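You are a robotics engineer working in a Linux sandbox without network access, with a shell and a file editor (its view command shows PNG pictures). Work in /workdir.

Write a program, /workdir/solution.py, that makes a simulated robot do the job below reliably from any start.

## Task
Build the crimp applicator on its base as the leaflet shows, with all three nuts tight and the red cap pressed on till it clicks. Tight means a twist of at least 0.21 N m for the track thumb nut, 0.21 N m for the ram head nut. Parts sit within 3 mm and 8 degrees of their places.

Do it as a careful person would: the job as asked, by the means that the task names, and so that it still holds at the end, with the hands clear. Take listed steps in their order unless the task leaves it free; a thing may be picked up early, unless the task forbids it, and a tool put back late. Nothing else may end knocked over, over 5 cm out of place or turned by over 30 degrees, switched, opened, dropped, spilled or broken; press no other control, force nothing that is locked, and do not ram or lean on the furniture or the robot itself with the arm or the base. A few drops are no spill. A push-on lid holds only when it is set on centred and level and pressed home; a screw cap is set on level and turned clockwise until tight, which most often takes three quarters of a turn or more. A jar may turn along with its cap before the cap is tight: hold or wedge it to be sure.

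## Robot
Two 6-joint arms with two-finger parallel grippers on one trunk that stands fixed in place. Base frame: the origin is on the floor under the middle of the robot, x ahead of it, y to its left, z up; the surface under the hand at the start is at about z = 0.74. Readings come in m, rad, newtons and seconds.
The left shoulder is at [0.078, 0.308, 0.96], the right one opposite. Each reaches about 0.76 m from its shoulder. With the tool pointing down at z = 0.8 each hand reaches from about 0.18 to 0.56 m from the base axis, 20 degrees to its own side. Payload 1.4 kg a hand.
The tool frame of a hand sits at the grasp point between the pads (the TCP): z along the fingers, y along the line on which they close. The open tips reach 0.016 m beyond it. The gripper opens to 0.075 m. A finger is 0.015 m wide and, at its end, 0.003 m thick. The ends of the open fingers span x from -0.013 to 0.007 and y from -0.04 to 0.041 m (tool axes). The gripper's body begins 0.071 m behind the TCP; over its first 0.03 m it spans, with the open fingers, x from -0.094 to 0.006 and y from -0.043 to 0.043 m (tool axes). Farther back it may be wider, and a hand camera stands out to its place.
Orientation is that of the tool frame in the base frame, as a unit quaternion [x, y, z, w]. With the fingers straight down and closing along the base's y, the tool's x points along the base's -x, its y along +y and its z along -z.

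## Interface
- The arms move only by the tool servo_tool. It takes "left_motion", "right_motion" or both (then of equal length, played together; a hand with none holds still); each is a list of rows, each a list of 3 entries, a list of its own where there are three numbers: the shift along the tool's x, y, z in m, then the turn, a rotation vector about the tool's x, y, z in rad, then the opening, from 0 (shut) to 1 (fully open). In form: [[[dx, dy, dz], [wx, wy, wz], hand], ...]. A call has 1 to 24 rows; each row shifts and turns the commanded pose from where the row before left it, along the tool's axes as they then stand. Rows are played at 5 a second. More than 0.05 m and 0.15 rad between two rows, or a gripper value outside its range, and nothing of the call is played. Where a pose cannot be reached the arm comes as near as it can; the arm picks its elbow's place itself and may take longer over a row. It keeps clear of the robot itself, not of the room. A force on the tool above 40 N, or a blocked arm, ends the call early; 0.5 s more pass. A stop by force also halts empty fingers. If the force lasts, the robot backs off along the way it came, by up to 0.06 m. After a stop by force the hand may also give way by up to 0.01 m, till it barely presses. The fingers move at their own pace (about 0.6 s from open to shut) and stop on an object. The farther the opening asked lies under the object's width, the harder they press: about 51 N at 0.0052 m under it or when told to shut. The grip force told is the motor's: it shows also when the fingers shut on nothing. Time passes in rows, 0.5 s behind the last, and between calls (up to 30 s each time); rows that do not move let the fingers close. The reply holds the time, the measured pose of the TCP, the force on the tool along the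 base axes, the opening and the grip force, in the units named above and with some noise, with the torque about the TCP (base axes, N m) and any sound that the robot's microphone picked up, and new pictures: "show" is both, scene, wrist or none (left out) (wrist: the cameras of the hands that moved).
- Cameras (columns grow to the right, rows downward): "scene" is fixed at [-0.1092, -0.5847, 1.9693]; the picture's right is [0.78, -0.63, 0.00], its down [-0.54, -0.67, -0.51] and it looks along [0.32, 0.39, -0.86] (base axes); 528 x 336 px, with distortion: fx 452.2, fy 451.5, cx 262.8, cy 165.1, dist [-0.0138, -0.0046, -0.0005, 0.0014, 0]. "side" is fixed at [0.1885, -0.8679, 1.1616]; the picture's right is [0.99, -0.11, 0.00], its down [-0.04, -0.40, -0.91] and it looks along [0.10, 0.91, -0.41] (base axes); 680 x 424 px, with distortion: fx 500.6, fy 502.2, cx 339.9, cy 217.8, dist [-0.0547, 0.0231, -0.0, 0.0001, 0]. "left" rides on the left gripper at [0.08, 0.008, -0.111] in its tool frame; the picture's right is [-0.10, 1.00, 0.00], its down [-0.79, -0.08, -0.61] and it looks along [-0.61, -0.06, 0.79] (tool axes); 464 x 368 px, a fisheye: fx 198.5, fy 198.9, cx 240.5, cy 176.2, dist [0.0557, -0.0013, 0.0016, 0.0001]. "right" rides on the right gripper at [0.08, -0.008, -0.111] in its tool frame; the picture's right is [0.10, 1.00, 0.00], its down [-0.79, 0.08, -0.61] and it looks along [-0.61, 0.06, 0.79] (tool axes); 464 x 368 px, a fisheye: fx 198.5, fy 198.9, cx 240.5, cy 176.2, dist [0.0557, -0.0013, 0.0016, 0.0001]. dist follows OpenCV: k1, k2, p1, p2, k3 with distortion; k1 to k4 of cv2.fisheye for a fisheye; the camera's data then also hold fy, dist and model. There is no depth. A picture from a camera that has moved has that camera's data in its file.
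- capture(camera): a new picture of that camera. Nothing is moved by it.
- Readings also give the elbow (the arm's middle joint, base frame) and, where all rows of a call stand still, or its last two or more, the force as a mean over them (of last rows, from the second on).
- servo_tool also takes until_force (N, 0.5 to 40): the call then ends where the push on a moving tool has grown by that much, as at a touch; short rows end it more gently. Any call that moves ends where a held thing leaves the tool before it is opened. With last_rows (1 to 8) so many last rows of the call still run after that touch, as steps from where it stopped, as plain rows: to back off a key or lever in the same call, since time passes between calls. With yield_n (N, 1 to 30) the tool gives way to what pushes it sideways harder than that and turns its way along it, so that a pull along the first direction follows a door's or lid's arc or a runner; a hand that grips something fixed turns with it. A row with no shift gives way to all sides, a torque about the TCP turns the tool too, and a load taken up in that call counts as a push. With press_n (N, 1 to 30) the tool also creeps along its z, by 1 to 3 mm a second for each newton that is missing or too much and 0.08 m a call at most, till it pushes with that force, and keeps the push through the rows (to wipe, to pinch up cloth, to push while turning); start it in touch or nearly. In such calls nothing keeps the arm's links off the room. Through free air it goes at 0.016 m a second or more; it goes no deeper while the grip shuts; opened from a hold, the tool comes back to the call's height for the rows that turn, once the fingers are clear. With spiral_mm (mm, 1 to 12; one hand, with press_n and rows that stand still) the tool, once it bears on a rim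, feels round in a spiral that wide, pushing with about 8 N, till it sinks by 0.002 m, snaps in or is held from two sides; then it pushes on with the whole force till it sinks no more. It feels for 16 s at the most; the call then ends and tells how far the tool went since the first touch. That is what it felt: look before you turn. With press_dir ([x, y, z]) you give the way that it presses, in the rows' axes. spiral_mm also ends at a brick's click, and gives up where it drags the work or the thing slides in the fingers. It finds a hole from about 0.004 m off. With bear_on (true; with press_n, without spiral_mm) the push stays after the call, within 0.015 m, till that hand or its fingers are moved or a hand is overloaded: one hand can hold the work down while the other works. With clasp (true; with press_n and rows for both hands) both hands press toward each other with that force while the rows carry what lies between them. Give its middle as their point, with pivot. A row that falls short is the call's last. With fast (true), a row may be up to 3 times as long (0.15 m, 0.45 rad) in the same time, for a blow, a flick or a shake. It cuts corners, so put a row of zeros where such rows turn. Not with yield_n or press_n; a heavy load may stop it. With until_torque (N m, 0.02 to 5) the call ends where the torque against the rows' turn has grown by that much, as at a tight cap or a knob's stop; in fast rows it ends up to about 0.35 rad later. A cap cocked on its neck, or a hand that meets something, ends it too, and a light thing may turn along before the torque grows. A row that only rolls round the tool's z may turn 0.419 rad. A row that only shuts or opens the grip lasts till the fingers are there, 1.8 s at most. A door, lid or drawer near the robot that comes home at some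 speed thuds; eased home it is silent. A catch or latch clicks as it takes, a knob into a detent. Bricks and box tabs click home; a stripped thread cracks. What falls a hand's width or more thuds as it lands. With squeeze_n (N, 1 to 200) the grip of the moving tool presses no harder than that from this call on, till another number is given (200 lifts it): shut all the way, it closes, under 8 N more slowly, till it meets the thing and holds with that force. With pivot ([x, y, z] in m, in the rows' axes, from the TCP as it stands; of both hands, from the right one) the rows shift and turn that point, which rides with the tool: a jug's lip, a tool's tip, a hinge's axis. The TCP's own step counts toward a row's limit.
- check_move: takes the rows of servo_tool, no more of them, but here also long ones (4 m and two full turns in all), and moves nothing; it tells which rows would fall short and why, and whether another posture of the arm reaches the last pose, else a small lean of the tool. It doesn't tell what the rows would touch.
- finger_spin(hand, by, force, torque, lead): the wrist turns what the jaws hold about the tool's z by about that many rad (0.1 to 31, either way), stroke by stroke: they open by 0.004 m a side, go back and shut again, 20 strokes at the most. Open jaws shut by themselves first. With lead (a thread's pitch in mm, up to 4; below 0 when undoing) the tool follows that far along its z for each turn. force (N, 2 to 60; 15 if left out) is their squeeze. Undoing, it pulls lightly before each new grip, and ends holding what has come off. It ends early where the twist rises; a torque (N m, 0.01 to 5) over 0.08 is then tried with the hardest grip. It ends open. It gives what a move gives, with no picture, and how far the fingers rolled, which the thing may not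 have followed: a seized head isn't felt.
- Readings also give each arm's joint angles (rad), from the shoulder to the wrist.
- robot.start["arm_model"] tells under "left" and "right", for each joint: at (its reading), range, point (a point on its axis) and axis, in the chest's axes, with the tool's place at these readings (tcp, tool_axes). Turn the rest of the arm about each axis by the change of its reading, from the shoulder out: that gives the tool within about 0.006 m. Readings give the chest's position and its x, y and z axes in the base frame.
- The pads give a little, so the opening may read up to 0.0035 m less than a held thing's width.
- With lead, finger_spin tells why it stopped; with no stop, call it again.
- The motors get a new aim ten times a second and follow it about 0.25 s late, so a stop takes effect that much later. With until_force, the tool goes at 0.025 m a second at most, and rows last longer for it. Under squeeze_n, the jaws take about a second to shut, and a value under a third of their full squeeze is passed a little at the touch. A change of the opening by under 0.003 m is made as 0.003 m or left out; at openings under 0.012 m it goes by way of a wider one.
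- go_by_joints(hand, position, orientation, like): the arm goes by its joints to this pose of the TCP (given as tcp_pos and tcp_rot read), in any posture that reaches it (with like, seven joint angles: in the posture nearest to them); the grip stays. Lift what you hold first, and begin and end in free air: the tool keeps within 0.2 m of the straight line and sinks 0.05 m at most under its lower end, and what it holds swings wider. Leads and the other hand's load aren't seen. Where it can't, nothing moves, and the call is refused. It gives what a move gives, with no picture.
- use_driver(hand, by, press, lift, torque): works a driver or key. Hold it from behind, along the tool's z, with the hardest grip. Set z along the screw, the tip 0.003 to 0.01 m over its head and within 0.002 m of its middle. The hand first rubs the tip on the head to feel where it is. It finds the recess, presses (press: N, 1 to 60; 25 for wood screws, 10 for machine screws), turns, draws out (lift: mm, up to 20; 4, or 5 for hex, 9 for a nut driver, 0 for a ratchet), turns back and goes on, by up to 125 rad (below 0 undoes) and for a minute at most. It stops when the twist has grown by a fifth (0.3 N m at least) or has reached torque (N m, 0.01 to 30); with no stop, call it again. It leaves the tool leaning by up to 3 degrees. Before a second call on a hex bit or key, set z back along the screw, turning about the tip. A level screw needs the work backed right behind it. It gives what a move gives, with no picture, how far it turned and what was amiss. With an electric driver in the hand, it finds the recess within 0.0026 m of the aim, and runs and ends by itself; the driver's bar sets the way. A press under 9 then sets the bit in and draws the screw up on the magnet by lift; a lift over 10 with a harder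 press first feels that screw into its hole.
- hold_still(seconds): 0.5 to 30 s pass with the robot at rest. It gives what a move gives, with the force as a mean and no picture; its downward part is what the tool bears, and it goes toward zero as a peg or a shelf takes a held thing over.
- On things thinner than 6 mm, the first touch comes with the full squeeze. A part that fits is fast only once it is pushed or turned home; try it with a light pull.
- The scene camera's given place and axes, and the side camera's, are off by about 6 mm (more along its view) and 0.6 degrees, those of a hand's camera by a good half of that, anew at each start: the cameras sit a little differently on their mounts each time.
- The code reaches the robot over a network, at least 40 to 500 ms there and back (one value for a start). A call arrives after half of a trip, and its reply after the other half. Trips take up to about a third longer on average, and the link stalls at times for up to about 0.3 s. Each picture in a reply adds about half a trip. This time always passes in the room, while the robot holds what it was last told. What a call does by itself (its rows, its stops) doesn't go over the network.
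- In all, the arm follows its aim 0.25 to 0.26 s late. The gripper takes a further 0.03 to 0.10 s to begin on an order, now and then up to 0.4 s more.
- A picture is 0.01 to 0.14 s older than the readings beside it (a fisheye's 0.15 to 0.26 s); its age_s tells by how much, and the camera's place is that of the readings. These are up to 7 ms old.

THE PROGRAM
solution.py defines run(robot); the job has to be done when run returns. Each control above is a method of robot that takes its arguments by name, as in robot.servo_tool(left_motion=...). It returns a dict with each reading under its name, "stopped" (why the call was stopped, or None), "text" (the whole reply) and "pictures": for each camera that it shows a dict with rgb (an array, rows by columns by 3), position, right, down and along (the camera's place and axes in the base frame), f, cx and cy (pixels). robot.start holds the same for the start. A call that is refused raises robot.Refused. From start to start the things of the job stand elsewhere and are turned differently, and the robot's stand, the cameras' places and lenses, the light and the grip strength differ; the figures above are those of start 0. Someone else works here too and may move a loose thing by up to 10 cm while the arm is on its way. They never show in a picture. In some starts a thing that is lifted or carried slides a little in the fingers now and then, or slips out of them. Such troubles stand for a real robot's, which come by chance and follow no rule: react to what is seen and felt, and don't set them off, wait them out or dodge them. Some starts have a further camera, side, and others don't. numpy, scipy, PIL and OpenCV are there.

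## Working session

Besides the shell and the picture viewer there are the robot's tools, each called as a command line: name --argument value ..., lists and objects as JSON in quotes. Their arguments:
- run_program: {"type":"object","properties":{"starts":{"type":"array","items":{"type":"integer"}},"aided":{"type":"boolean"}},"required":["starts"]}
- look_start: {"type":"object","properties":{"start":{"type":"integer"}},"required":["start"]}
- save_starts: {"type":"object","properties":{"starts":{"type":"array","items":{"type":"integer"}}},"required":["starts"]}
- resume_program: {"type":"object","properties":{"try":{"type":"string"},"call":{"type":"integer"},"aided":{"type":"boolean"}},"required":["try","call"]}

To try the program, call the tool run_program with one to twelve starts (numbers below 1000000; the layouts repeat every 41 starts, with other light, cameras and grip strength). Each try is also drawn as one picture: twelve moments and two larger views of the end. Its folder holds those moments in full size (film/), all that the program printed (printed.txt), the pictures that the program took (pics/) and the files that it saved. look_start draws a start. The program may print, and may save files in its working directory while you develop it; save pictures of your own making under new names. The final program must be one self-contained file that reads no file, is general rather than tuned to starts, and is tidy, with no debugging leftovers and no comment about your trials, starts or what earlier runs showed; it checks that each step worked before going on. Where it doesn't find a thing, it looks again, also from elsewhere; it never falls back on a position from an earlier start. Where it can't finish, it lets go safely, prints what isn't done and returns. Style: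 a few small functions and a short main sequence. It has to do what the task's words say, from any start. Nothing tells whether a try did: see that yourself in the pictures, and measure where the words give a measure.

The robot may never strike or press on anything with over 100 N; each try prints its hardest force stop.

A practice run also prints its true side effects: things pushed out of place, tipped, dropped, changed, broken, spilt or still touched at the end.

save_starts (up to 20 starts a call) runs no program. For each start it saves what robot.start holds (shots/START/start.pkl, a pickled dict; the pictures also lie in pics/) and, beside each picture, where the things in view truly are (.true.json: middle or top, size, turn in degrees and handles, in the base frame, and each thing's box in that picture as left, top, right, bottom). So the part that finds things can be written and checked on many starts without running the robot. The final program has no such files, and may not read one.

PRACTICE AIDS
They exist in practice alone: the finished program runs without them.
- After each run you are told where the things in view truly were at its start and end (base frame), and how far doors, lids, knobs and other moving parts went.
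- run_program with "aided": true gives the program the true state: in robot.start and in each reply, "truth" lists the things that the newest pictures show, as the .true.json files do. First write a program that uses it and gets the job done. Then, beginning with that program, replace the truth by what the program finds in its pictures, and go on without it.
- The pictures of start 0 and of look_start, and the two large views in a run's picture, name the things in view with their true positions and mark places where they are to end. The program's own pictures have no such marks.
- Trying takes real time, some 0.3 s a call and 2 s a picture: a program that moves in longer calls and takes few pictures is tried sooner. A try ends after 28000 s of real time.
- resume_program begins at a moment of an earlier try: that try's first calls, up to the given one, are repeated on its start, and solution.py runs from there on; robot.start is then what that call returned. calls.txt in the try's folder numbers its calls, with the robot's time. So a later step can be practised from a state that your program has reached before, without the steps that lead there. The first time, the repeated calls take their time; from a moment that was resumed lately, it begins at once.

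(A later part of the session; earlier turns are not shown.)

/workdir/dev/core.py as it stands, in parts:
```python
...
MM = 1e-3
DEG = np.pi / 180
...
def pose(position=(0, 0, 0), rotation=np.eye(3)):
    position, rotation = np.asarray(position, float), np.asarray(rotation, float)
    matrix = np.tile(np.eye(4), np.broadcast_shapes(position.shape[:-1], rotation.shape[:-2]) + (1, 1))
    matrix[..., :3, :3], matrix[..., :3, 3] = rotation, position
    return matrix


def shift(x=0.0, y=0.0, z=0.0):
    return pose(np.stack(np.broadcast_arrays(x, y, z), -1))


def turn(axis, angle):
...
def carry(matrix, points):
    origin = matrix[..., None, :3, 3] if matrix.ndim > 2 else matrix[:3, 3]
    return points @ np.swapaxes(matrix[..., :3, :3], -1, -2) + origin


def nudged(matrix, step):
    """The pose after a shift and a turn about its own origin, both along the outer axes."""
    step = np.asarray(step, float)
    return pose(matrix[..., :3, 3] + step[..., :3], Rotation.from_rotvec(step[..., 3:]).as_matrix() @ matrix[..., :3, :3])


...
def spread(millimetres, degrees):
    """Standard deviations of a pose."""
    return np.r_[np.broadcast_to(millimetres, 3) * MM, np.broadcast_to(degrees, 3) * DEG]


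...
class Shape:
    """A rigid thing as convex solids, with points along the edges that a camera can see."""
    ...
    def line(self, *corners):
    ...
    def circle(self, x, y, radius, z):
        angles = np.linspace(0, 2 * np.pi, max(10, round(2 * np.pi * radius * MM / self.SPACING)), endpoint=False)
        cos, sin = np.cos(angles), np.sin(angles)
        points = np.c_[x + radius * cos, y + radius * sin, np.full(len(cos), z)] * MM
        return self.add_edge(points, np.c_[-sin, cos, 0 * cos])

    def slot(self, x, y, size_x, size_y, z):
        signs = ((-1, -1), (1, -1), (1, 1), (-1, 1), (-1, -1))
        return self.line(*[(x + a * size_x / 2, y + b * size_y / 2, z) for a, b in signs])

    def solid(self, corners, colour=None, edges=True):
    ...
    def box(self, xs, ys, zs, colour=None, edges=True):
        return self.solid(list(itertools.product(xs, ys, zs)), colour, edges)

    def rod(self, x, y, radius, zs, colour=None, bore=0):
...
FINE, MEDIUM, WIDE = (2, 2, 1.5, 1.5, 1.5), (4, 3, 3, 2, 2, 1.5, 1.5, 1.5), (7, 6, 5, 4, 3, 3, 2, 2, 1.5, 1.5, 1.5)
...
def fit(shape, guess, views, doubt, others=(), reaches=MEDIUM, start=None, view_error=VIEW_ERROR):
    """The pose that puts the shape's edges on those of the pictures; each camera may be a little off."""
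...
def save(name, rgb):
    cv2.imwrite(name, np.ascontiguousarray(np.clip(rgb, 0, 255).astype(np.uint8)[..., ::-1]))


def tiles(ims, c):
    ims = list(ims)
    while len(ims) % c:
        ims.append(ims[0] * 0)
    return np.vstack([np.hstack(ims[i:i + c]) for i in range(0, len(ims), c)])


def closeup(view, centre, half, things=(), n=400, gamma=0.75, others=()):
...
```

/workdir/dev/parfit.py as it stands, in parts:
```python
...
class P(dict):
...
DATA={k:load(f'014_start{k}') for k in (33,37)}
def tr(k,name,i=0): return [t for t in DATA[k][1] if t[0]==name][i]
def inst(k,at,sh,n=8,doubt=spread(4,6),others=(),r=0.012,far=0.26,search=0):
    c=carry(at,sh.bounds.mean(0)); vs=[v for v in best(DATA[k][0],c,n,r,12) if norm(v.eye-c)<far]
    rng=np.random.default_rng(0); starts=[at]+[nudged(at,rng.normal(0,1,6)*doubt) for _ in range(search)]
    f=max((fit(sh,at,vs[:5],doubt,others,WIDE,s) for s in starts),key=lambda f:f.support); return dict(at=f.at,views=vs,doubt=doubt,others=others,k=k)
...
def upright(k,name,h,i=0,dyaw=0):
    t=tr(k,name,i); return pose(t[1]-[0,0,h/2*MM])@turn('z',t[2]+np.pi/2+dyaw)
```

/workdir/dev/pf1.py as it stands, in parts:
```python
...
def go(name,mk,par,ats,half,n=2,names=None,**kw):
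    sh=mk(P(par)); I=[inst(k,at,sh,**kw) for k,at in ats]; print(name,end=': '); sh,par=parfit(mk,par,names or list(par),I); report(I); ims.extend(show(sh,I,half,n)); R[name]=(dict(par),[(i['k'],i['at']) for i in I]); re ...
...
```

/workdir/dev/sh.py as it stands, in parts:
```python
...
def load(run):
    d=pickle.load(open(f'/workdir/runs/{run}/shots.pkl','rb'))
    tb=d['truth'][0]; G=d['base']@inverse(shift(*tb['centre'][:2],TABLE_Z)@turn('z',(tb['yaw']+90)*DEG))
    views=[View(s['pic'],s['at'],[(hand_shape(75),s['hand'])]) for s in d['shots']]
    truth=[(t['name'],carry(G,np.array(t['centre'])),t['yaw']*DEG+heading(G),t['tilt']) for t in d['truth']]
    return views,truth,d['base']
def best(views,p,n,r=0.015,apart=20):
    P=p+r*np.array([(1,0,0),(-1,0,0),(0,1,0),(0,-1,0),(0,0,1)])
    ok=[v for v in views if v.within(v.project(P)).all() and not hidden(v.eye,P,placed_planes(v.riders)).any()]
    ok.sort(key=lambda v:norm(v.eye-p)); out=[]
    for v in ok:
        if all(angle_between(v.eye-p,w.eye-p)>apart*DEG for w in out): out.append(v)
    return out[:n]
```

View /workdir/v/a.png

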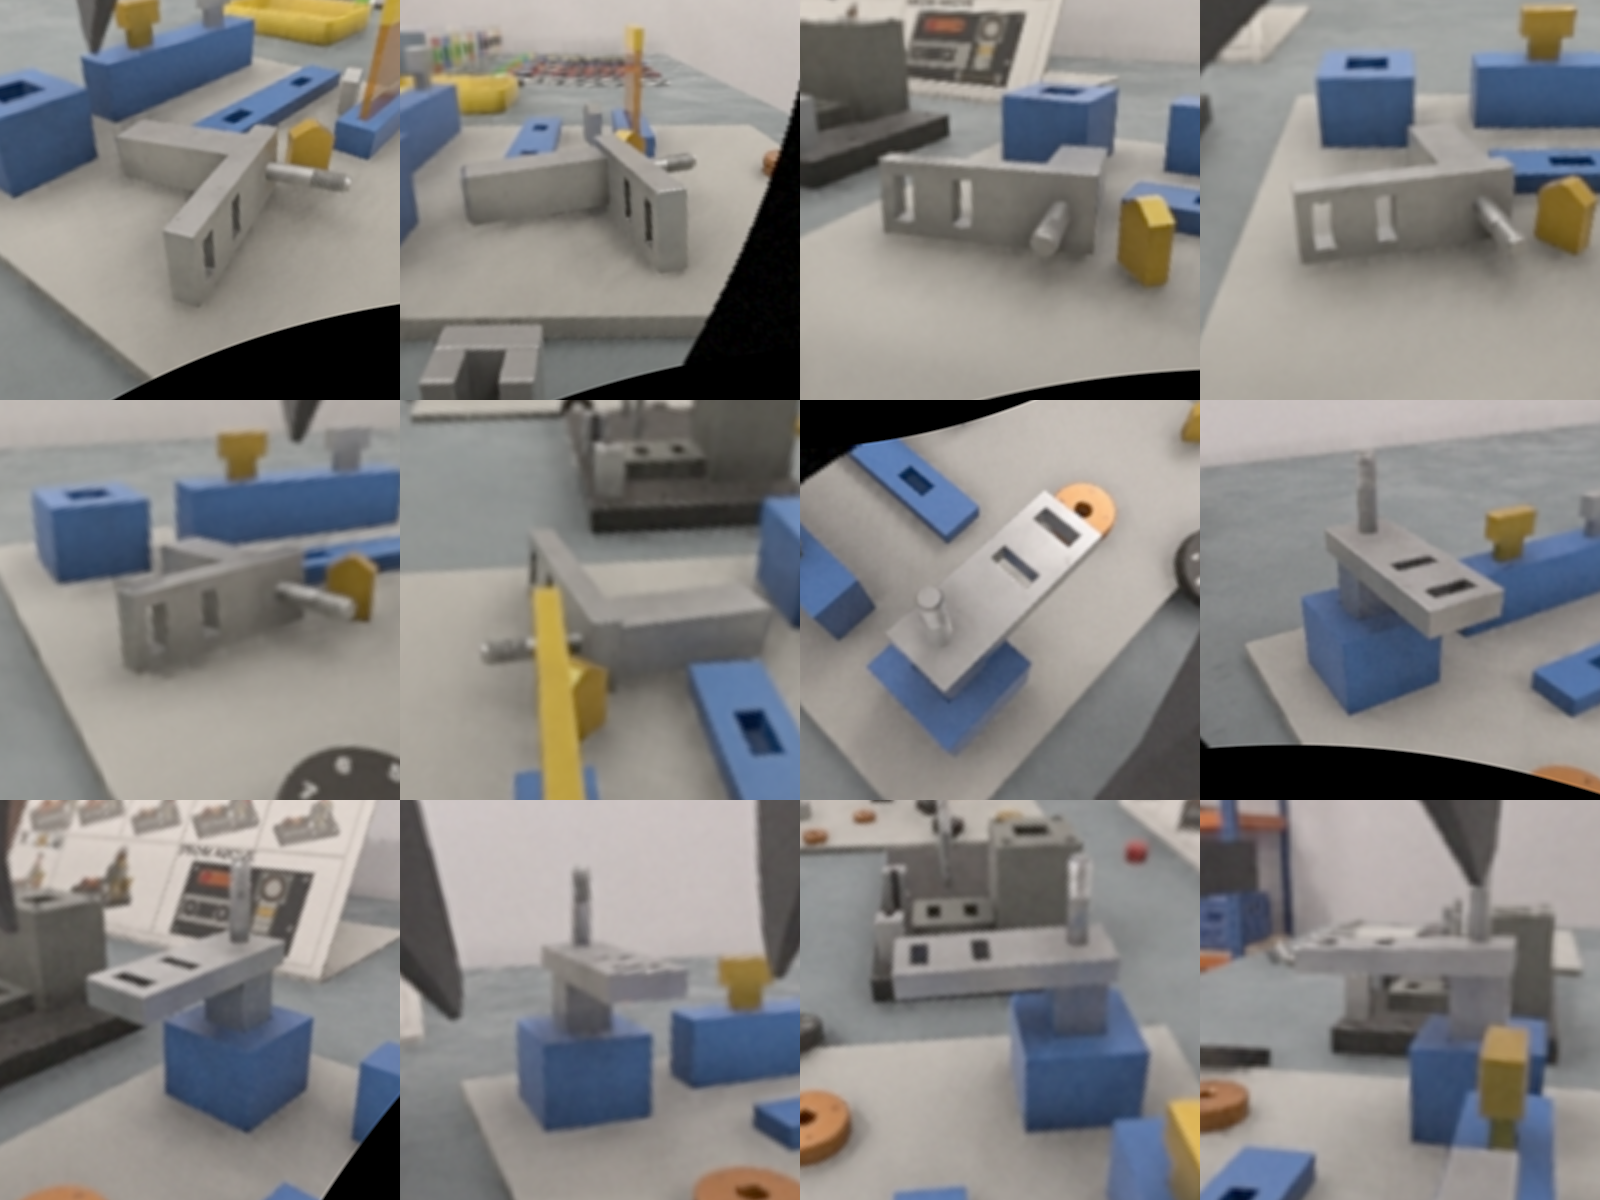

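View /workdir/v/b.png

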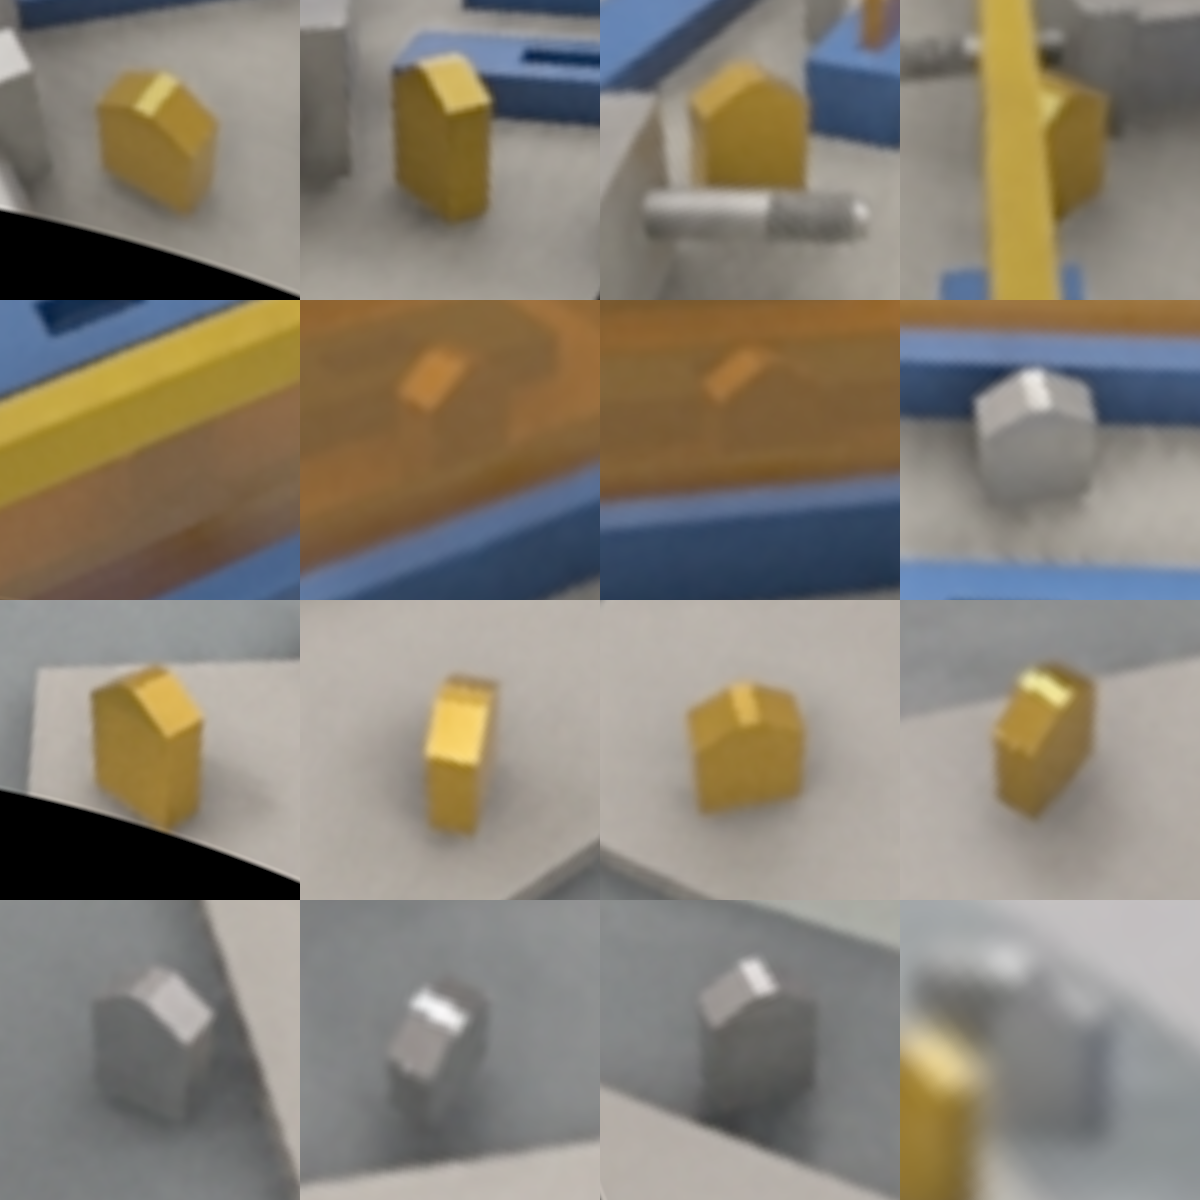

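```bash
cd /workdir/dev; cat > pf2.py <<'E'
from pf1 import *
B=lambda k:DATA[k][2]
def tilted(k,name,sh,axis_choices):
    pass
track=lambda p:Shape().box((p.x0,p.x1),(p.y0,p.y1),(0,p.h)).box((p.x0+0.05,p.lx),(p.y0+.05,p.y1-.05),(p.h,p.lh)).circle(0,p.d/2,p.b,p.h).circle(0,-p.d/2,p.b,p.h)
ats=[]
for k in (33,37):
    t=tr(k,'feed track'); at=pose(t[1])@turn('z',t[2]+np.pi/2)@shift(0,0.011,-0.005)
    at=nudged(at,[0,0,0,0,-t[3]*DEG,0]); ats.append((k,at))
go('track',track,dict(x0=-21,x1=21,y0=-72,y1=50,h=10,lx=-19,lh=12,d=60,b=4.4),ats,0.07,3,search=30,doubt=spread(4,4),n=6,far=0.3)
ram=lambda p:Shape().box((-p.s,p.s),(-p.s,p.s),(p.z0,0)).box((p.x0,p.x1),(-p.w,p.w),(0,p.h)).rod(0,0,p.r,(p.h,p.top)).slot(p.a,0,p.sx,p.sy,p.h).slot(p.b,0,p.sx,p.sy,p.h)
t=tr(33,'applicator ram')
a33=[pose(t[1])@turn('z',t[2]+np.pi/2+d)@turn('x',s*86*DEG)@shift(0.027,0,0.008) for d in (0,) for s in (1,-1)]
sh=ram(P(dict(s=10,z0=-56,x0=-66,x1=12,w=14,h=10,r=3.9,top=42,a=-35,b=-57,sx=7,sy=17)))
for a in a33: print(inst(33,a,sh,search=10)['at'][:3,3], fit(sh,a,best(DATA[33][0],t[1],4),spread(4,5),(),WIDE).support)
go('ram',ram,dict(s=10,z0=-56,x0=-66,x1=12,w=14,h=10,r=3.9,top=42,a=-35,b=-57,sx=7,sy=17),[(33,max(a33,key=lambda a:fit(sh,a,best(DATA[33][0],t[1],4),spread(4,5),(),WIDE).support)),(37,B(37)@shift(0.028,-0.195,0.068))],0.07,3,search=30,doubt=spread(4,4))
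anv=lambda p:Shape().solid([(x,y,z) for x in(-p.t,p.t) for y,z in((-p.w,0),(p.w,0),(-p.w,p.e),(p.w,p.e),(-p.f,p.h),(p.f,p.h))])
go('anvil',anv,dict(t=4,w=9,e=20,f=1.5,h=26),[(k,upright(k,n,26)) for k,n in((33,'wire anvil'),(37,'wire anvil'),(37,'insulation anvil'))],0.025,2,search=10)
save('/workdir/v/a.png',tiles(ims,6))
E
python pf2.py
```

```text
Traceback (most recent call last):
  File "/workdir/dev/pf2.py", line 10, in <module>
    go('track',track,dict(x0=-21,x1=21,y0=-72,y1=50,h=10,lx=-19,lh=12,d=60,b=4.4),ats,0.07,3,search=30,doubt=spread(4,4),n=6,far=0.3)
    ~~^^^^^^^^^^^^^^^^^^^^^^^^^^^^^^^^^^^^^^^^^^^^^^^^^^^^^^^^^^^^^^^^^^^^^^^^^^^^^^^^^^^^^^^^^^^^^^^^^^^^^^^^^^^^^^^^^^^^^^^^^^^^^^^
TypeError: go() got multiple values for argument 'n'
```

View /workdir/v/a.png

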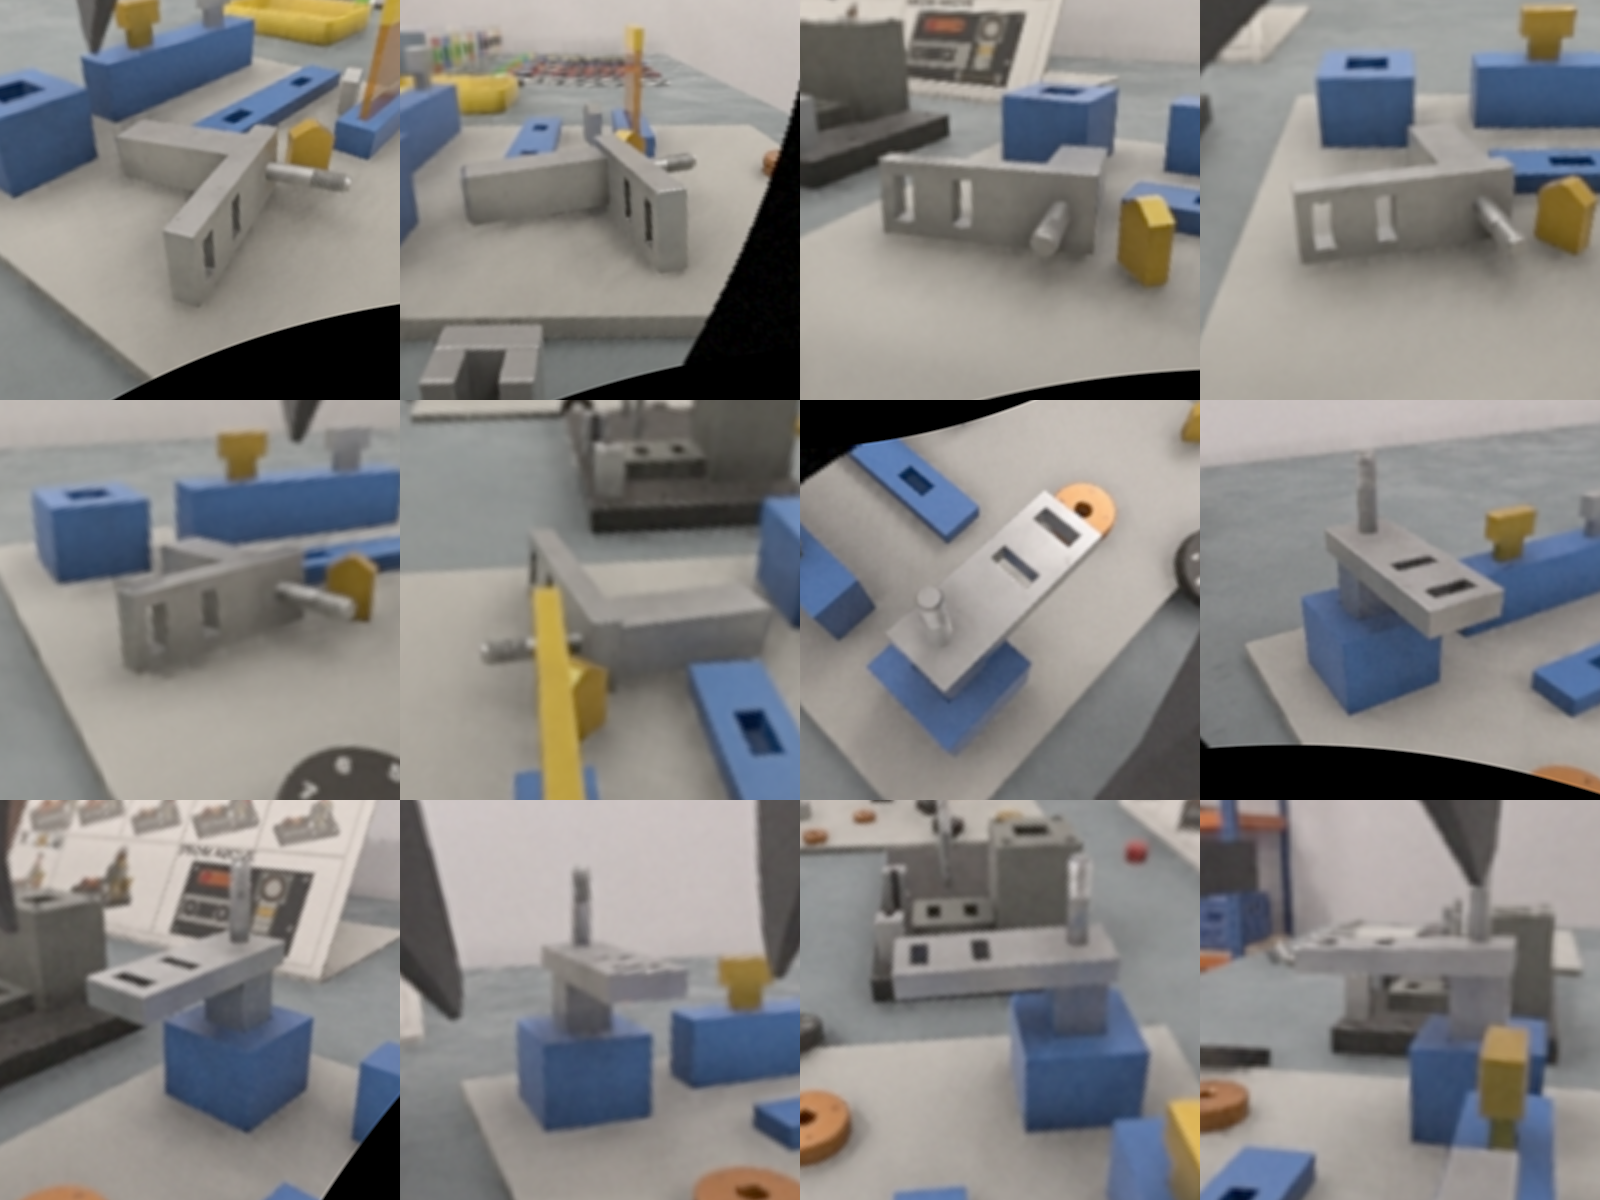

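```bash
cd /workdir/dev; sed -i 's/,n=6,far=0.3/,far=0.3/' pf2.py; python pf2.py; python - <<'E'
import json,glob
d=json.load(open(glob.glob('/workdir/shots/37/pics/*scene*.true.json')[0]))
for t in (d if isinstance(d,list) else d['things']): print({k:v for k,v in t.items() if k not in('box',)})
E
```

```text
track: rms 0.29 sup 0.49 pol 0.00 x0=-21.19(0.07) x1=21.13(0.08) y0=-71.32(0.25) y1=50.09(0.13) h=11.34(0.11) lx=-18.44(0.07) lh=11.43(0.12) d=60.09(0.16) b=4.42(0.04)
   in base [-185.57  315.25    3.76] [   9.46   -3.02 -145.07] 5
   in base [-196.3   323.41    2.84] [  26.62    0.5  -177.89] 4
[ 0.46 -0.23  0.76] 0.4772048283335414
[ 0.48 -0.22  0.76] 0.13077203603326662
ram: rms 0.27 sup 0.49 pol -0.04 s=10.05(0.03) z0=-56.47(0.13) x0=-65.90(0.06) x1=11.95(0.06) w=13.86(0.03) h=9.59(0.05) r=3.63(0.02) top=40.74(0.11) a=-34.97(0.05) b=-57.07(1.83) sx=7.00(1.83) sy=17.00(1.83)
   in base [ -67.31 -236.79   23.01] [ 71.72 -56.8  -60.64] 8
   in base [  28.6  -195.12   68.95] [-0.36 -1.33  0.07] 8
anvil: rms 0.22 sup 0.55 pol -0.04 t=4.04(0.02) w=9.00(0.03) e=19.70(0.11) f=1.59(0.04) h=24.80(0.10)
   in base [ -79.54 -268.94   10.6 ] [ -0.3   -0.06 -45.07] 8
   in base [-165.06 -197.37   10.28] [-0.32  0.08 40.06] 5
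   in base [-203.42 -302.61    3.2 ] [  -0.77   -0.15 -133.29] 3
{'name': 'applicator base', 'centre': [0.485, 0.02, 0.778], 'size': [0.21, 0.12, 0.076], 'yaw': -90.0, 'tilt': 0, 'foot_top_z': [0.74, 0.816]}
{'name': 'track spacer', 'centre': [0.335, 0.26, 0.756], 'size': [0.02, 0.019, 0.016], 'yaw': -90.0, 'tilt': 0, 'foot_top_z': [0.748, 0.764]}
{'name': 'drag washer', 'centre': [0.397, 0.243, 0.752], 'size': [0.022, 0.021, 0.008], 'yaw': 79.0, 'tilt': 0, 'foot_top_z': [0.748, 0.756]}
{'name': 'track spacer', 'centre': [0.291, 0.175, 0.752], 'size': [0.02, 0.019, 0.016], 'yaw': -166.0, 'tilt': 32, 'foot_top_z': [0.739, 0.765]}
{'name': 'drag washer', 'centre': [0.359, 0.185, 0.752], 'size': [0.022, 0.021, 0.008], 'yaw': -70.0, 'tilt': 0, 'foot_top_z': [0.748, 0.756]}
{'name': 'feed track', 'centre': [0.292, 0.355, 0.751], 'size': [0.122, 0.042, 0.01], 'yaw': 90.0, 'tilt': 16, 'foot_top_z': [0.74, 0.762]}
{'name': 'strip guide', 'centre': [0.41, 0.355, 0.752], 'size': [0.092, 0.024, 0.008], 'yaw': -90.0, 'tilt': 0, 'foot_top_z': [0.748, 0.756]}
{'name': 'pivot bush', 'centre': [0.532, 0.205, 0.754], 'size': [0.025, 0.024, 0.012], 'yaw': 174.0, 'tilt': 0, 'foot_top_z': [0.748, 0.76]}
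{'name': 'feed lever', 'centre': [0.504, 0.34, 0.753], 'size': [0.078, 0.02, 0.01], 'yaw': 4.0, 'tilt': 0, 'foot_top_z': [0.748, 0.758]}
{'name': 'applicator ram', 'centre': [0.486, -0.175, 0.8], 'size': [0.028, 0.078, 0.1], 'yaw': -90.0, 'tilt': 1, 'foot_top_z': [0.749, 0.85]}
{'name': 'wire anvil', 'centre': [0.321, -0.177, 0.761], 'size': [0.018, 0.008, 0.026], 'yaw': -50.0, 'tilt': 0, 'foot_top_z': [0.748, 0.774]}
{'name': 'wire crimper', 'centre': [0.527, -0.265, 0.779], 'size': [0.026, 0.01, 0.058], 'yaw': -90.0, 'tilt': 0, 'foot_top_z': [0.75, 0.808]}
{'name': 'insulation anvil', 'centre': [0.282, -0.282, 0.753], 'size': [0.018, 0.008, 0.026], 'yaw': 137.0, 'tilt': 0, 'foot_top_z': [0.74, 0.766]}
{'name': 'insulation crimper', 'centre': [0.527, -0.335, 0.779], 'size': [0.026, 0.01, 0.058], 'yaw': -90.0, 'tilt': 0, 'foot_top_z': [0.75, 0.808]}
{'name': 'wire dial', 'centre': [0.384, -0.122, 0.751], 'size': [0.042, 0.04, 0.01], 'yaw': -105.0, 'tilt': 17, 'foot_top_z': [0.739, 0.763]}
{'name': 'insulation dial', 'centre': [0.408, -0.19, 0.753], 'size': [0.033, 0.031, 0.01], 'yaw': 18.0, 'tilt': 0, 'foot_top_z': [0.748, 0.758]}
```

View /workdir/v/a.png

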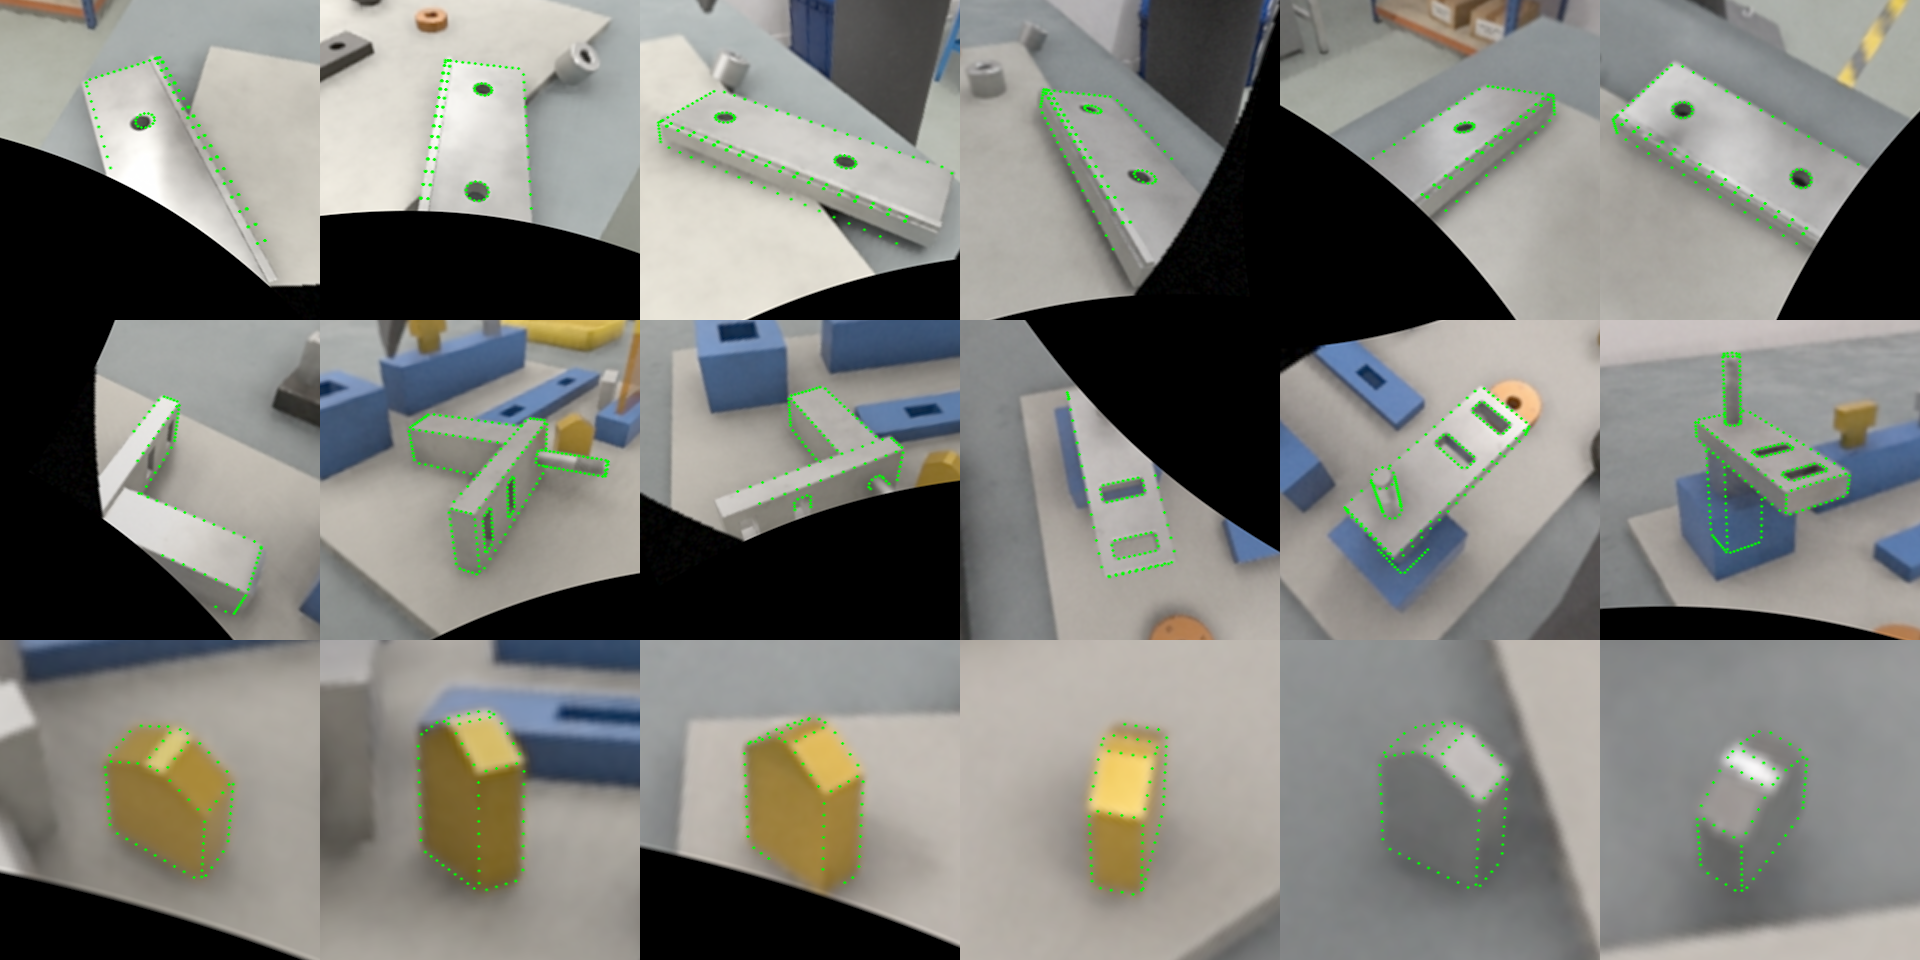

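```bash
cd /workdir/dev; cat > pf3.py <<'E'
from pf1 import *
B=lambda k:DATA[k][2]
track=lambda p:Shape().box((p.x0,p.x1),(p.y0,p.y1),(0,p.h)).box((p.x0+0.05,p.lx),(p.y0+.05,p.y1-.05),(p.h,p.lh)).circle(0,p.d/2,p.b,p.h).circle(0,-p.d/2,p.b,p.h)
ats=[]
for k in (33,37):
    t=tr(k,'feed track'); at=pose(t[1])@turn('z',t[2]+np.pi/2)@shift(0,0.011,-0.004)
    at=nudged(at,[0,0,0,0,-t[3]*DEG,0]); ats.append((k,at))
go('track',track,dict(x0=-21,x1=21,y0=-72,y1=50,h=8,lx=-18.5,lh=10,d=60,b=4.4),ats,0.07,3,search=150,doubt=spread(4,5),far=0.3)
save('/workdir/v/a.png',tiles(ims,6))
ims=[]
for k,p,h in ((33,(42,-285,45),0.04),(37,(42,-355,45),0.04),(33,(-100,-340,45),0.07),(37,(-100,-340,45),0.07)):
    p=carry(B(k),np.array(p)*MM)
    for v in best(DATA[k][0],p,6,0.012,18): ims.append(closeup(v,p,h,n=320,gamma=0.7))
save('/workdir/v/b.png',tiles([cv2.imread('/workdir/v/a.png')[:,320*i:320*i+320,::-1] for i in range(6)]+ims,6))
E
python pf3.py
```

```text
track: rms 0.37 sup 0.43 pol 0.18 x0=-19.54(0.09) x1=22.22(0.11) y0=-71.84(0.26) y1=50.50(0.15) h=9.61(0.10) lx=-19.37(0.09) lh=9.79(0.10) d=59.82(0.19) b=3.95(0.06)
   in base [-186.35  314.59    5.46] [   9.52   -3.16 -145.03] 5
   in base [-195.58  323.22    4.97] [  29.61    0.25 -177.2 ] 4
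```

View /workdir/v/b.png

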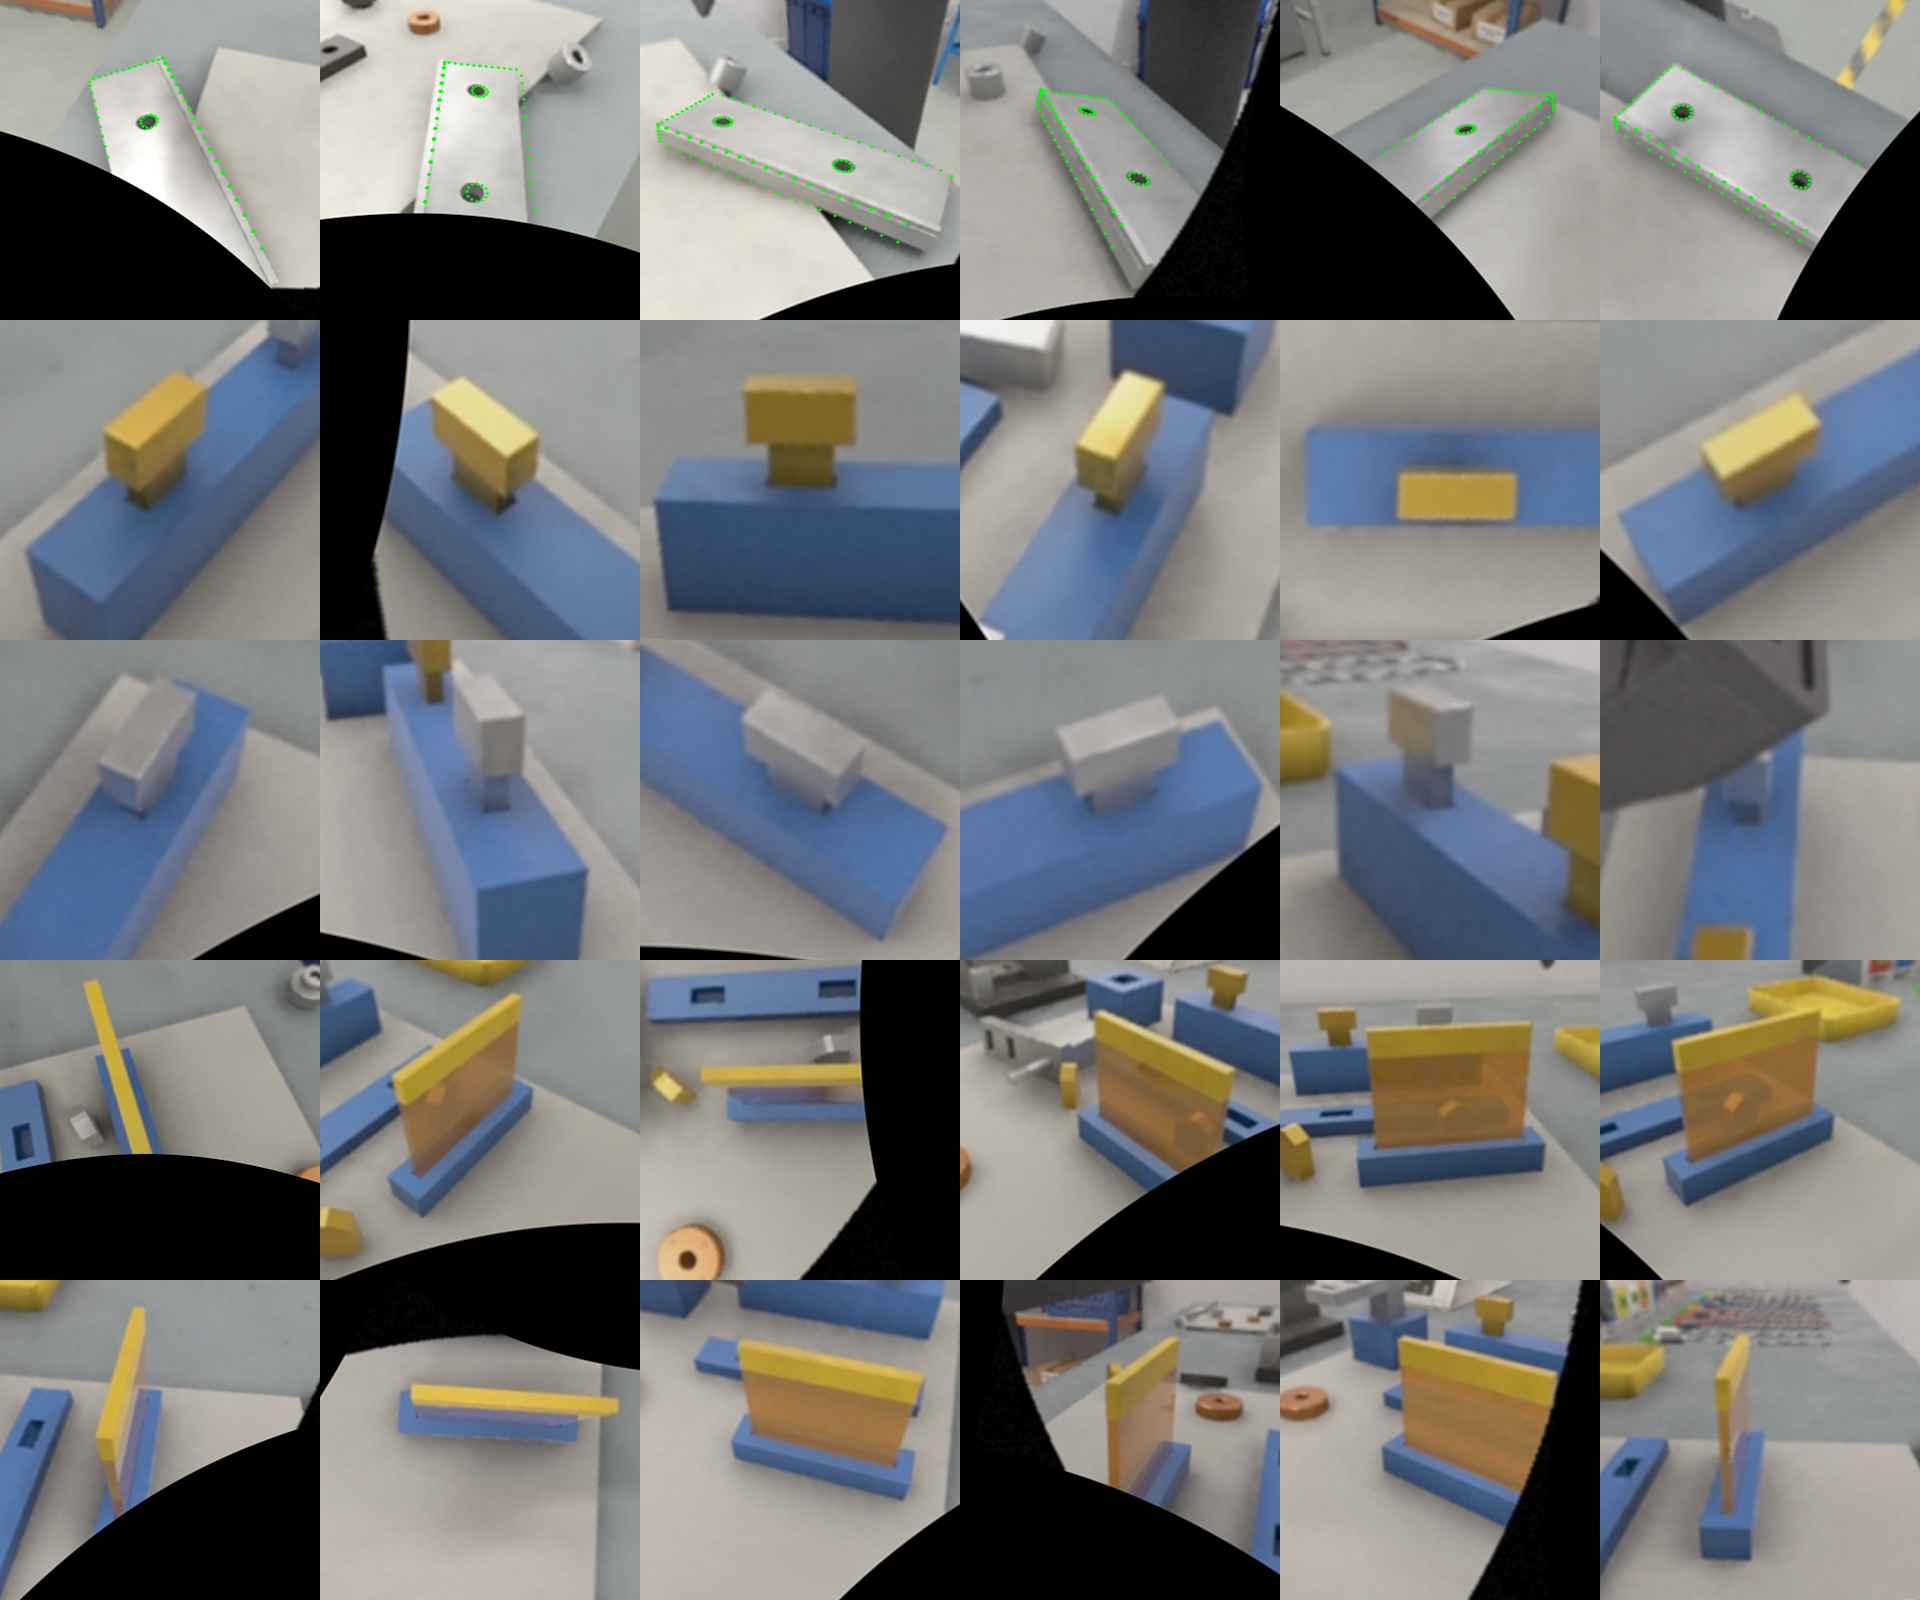

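```bash
cd /workdir/dev; cat > pf4.py <<'E'
from pf1 import *
B=lambda k:DATA[k][2]
track=lambda p:Shape().box((p.x0,p.x1),(p.y0,p.y1),(0,p.h)).line((p.x0,p.y0,p.lh),(p.x0,p.y1,p.lh)).line((p.lx,p.y0,p.h+.01),(p.lx,p.y1,p.h+.01)).circle(0,p.d/2,p.b,p.h).circle(0,-p.d/2,p.b,p.h)
for x0,x1 in ((-21,21),(-23,19),(-19,23)):
  ats=[]
  for k in (33,37):
    t=tr(k,'feed track'); at=pose(t[1])@turn('z',t[2]+np.pi/2)@shift(-(x0+x1)/2*MM,0.011,-0.004)
    at=nudged(at,[0,0,0,0,-t[3]*DEG,0]); ats.append((k,at))
  go('track',track,dict(x0=x0,x1=x1,y0=-72,y1=50,h=10,lx=x0+2,lh=11.5,d=60,b=4.4),ats,0.07,3,search=60,doubt=spread(4,5),far=0.3)
blk=lambda p:Shape().box((-p.x,p.x),(-p.y,p.y),(0,p.h))
def both(x,y,z): return [(k,B(k)@shift(x*MM,y*MM,z*MM)) for k in (33,37)]
go('ramholder',lambda p:blk(p).slot(0,0,p.s,p.s,p.h),dict(x=22,y=22,h=36,s=21),both(27,-195,10)[:1],0.05,2,search=30)
I=go('crimpholder',blk,dict(x=12,y=68,h=33),both(42,-320,10),0.09,1,search=30)
hold={i['k']:(blk(P(R['crimpholder'][0])),i['at']) for i in I}
go('anvilholder',lambda p:blk(p).slot(0,p.d,9,19,p.h).slot(0,-p.d,9,19,p.h),dict(x=12,y=62,h=10,d=35),both(-28,-310,10),0.09,1,search=100,doubt=spread(8,3))
cr=lambda p:Shape().box((-p.x,p.x),(-p.y,p.y),(0,p.h)).box((-p.bx,p.bx),(-p.by,p.by),(-42,0))
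for k,y in ((33,-285),(37,-355)):
    go('crimper',cr,dict(x=5,y=13,h=14,bx=3,by=8),[(k,B(k)@shift(.042,y*MM,.055))],0.03,2,search=20,others=[hold[k]])
I=go('guardholder',blk,dict(x=9,y=42,h=14),both(-92,-345,10),0.07,1,search=200,doubt=spread(8,3))
hold={i['k']:(blk(P(R['guardholder'][0])),i['at']) for i in I}
gd=lambda p:Shape().box((-p.x,p.x),(-p.y,p.y),(-p.h,0)).box((-p.bx,p.bx),(-p.by,p.by),(-60,-p.h))
for k in (33,37):
    go('guard',gd,dict(x=2.5,y=36,h=10,bx=2,by=35.5),[(k,hold[k][1]@shift(0,0,.062))],0.05,1,search=100,others=[hold[k]])
save('/workdir/v/a.png',tiles(ims[:6]+ims[18:],6))
E
python pf4.py
```

```text
track: rms 0.28 sup 0.55 pol 0.05 x0=-20.00(0.08) x1=21.93(0.10) y0=-72.16(0.29) y1=50.34(0.15) h=9.86(0.08) lx=-19.91(0.08) lh=9.96(0.09) d=59.88(0.17) b=4.22(0.06)
   in base [-186.11  315.25    5.12] [  10.14   -2.96 -144.96] 5
   in base [-195.51  323.36    4.83] [  31.95    0.2  -176.84] 4
track: rms 0.26 sup 0.57 pol 0.09 x0=-19.36(0.08) x1=22.40(0.10) y0=-72.04(0.31) y1=50.40(0.15) h=10.18(0.09) lx=-19.34(0.09) lh=10.21(0.09) d=59.93(0.18) b=4.12(0.06)
   in base [-186.05  314.73    4.83] [   9.94   -3.11 -144.93] 5
   in base [-195.38  323.25    4.41] [  30.58    0.31 -177.14] 4
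track: rms 0.31 sup 0.49 pol 0.05 x0=-19.37(0.08) x1=21.76(0.10) y0=-71.83(0.25) y1=50.29(0.14) h=9.32(0.09) lx=-17.55(0.09) lh=10.12(0.10) d=59.98(0.17) b=4.27(0.05)
   in base [-186.38  314.61    5.71] [   9.71   -3.16 -144.85] 5
   in base [-195.71  323.24    5.16] [  28.11    0.3  -177.5 ] 4
ramholder: rms 0.15 sup 0.74 pol -0.02 x=22.95(0.05) y=22.97(0.05) h=35.78(0.09) s=21.31(0.08)
   in base [  29.31 -195.72    8.59] [-0.31 -0.06 -0.16] 8
crimpholder: rms 0.16 sup 0.61 pol 0.01 x=11.93(0.03) y=69.96(0.10) h=33.78(0.10)
   in base [  42.55 -321.47    9.93] [-0.51 -0.27  0.1 ] 8
   in base [  44.69 -320.     12.35] [-0.2  -0.55  0.17] 8
anvilholder: rms 0.18 sup 0.59 pol 0.04 x=11.99(0.03) y=63.36(0.16) h=9.49(0.09) d=35.00(0.07)
   in base [ -29.56 -321.23   10.58] [-0.38 -0.02  0.05] 8
   in base [ -28.6  -315.7    10.21] [-0.19  0.27  0.16] 5
crimper: rms 0.20 sup 0.66 pol -0.02 x=4.83(0.03) y=12.87(0.04) h=13.67(0.09) bx=3.18(0.11) by=8.09(0.09)
   in base [  42.4  -285.88   55.42] [-0.86 -0.39 -0.09] 8
crimper: rms 0.23 sup 0.50 pol -0.06 x=4.91(0.03) y=12.81(0.05) h=13.54(0.09) bx=3.29(0.10) by=7.83(0.13)
   in base [  44.27 -355.14   58.34] [-0.68 -0.74  0.13] 8
guardholder: rms 0.24 sup 0.48 pol 0.06 x=9.72(0.04) y=40.90(0.11) h=15.49(0.15)
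   in base [ -87.56 -342.32   12.1 ] [-0.54 -0.67  0.09] 5
   in base [ -87.02 -343.11   10.09] [-1.25 -2.13 -0.43] 5
guard: rms 0.19 sup 0.63 pol -0.06 x=2.50(1.83) y=35.79(0.09) h=11.59(0.06) bx=2.38(0.05) by=35.75(0.09)
   in base [ -87.68 -345.77   82.46] [-0.51 -0.14  0.01] 8
guard: rms 0.24 sup 0.54 pol -0.09 x=2.50(1.83) y=35.92(0.11) h=11.74(0.08) bx=2.09(0.05) by=36.20(0.11)
   in base [ -86.05 -346.26   81.16] [-0.41 -0.22 -0.07] 7
```

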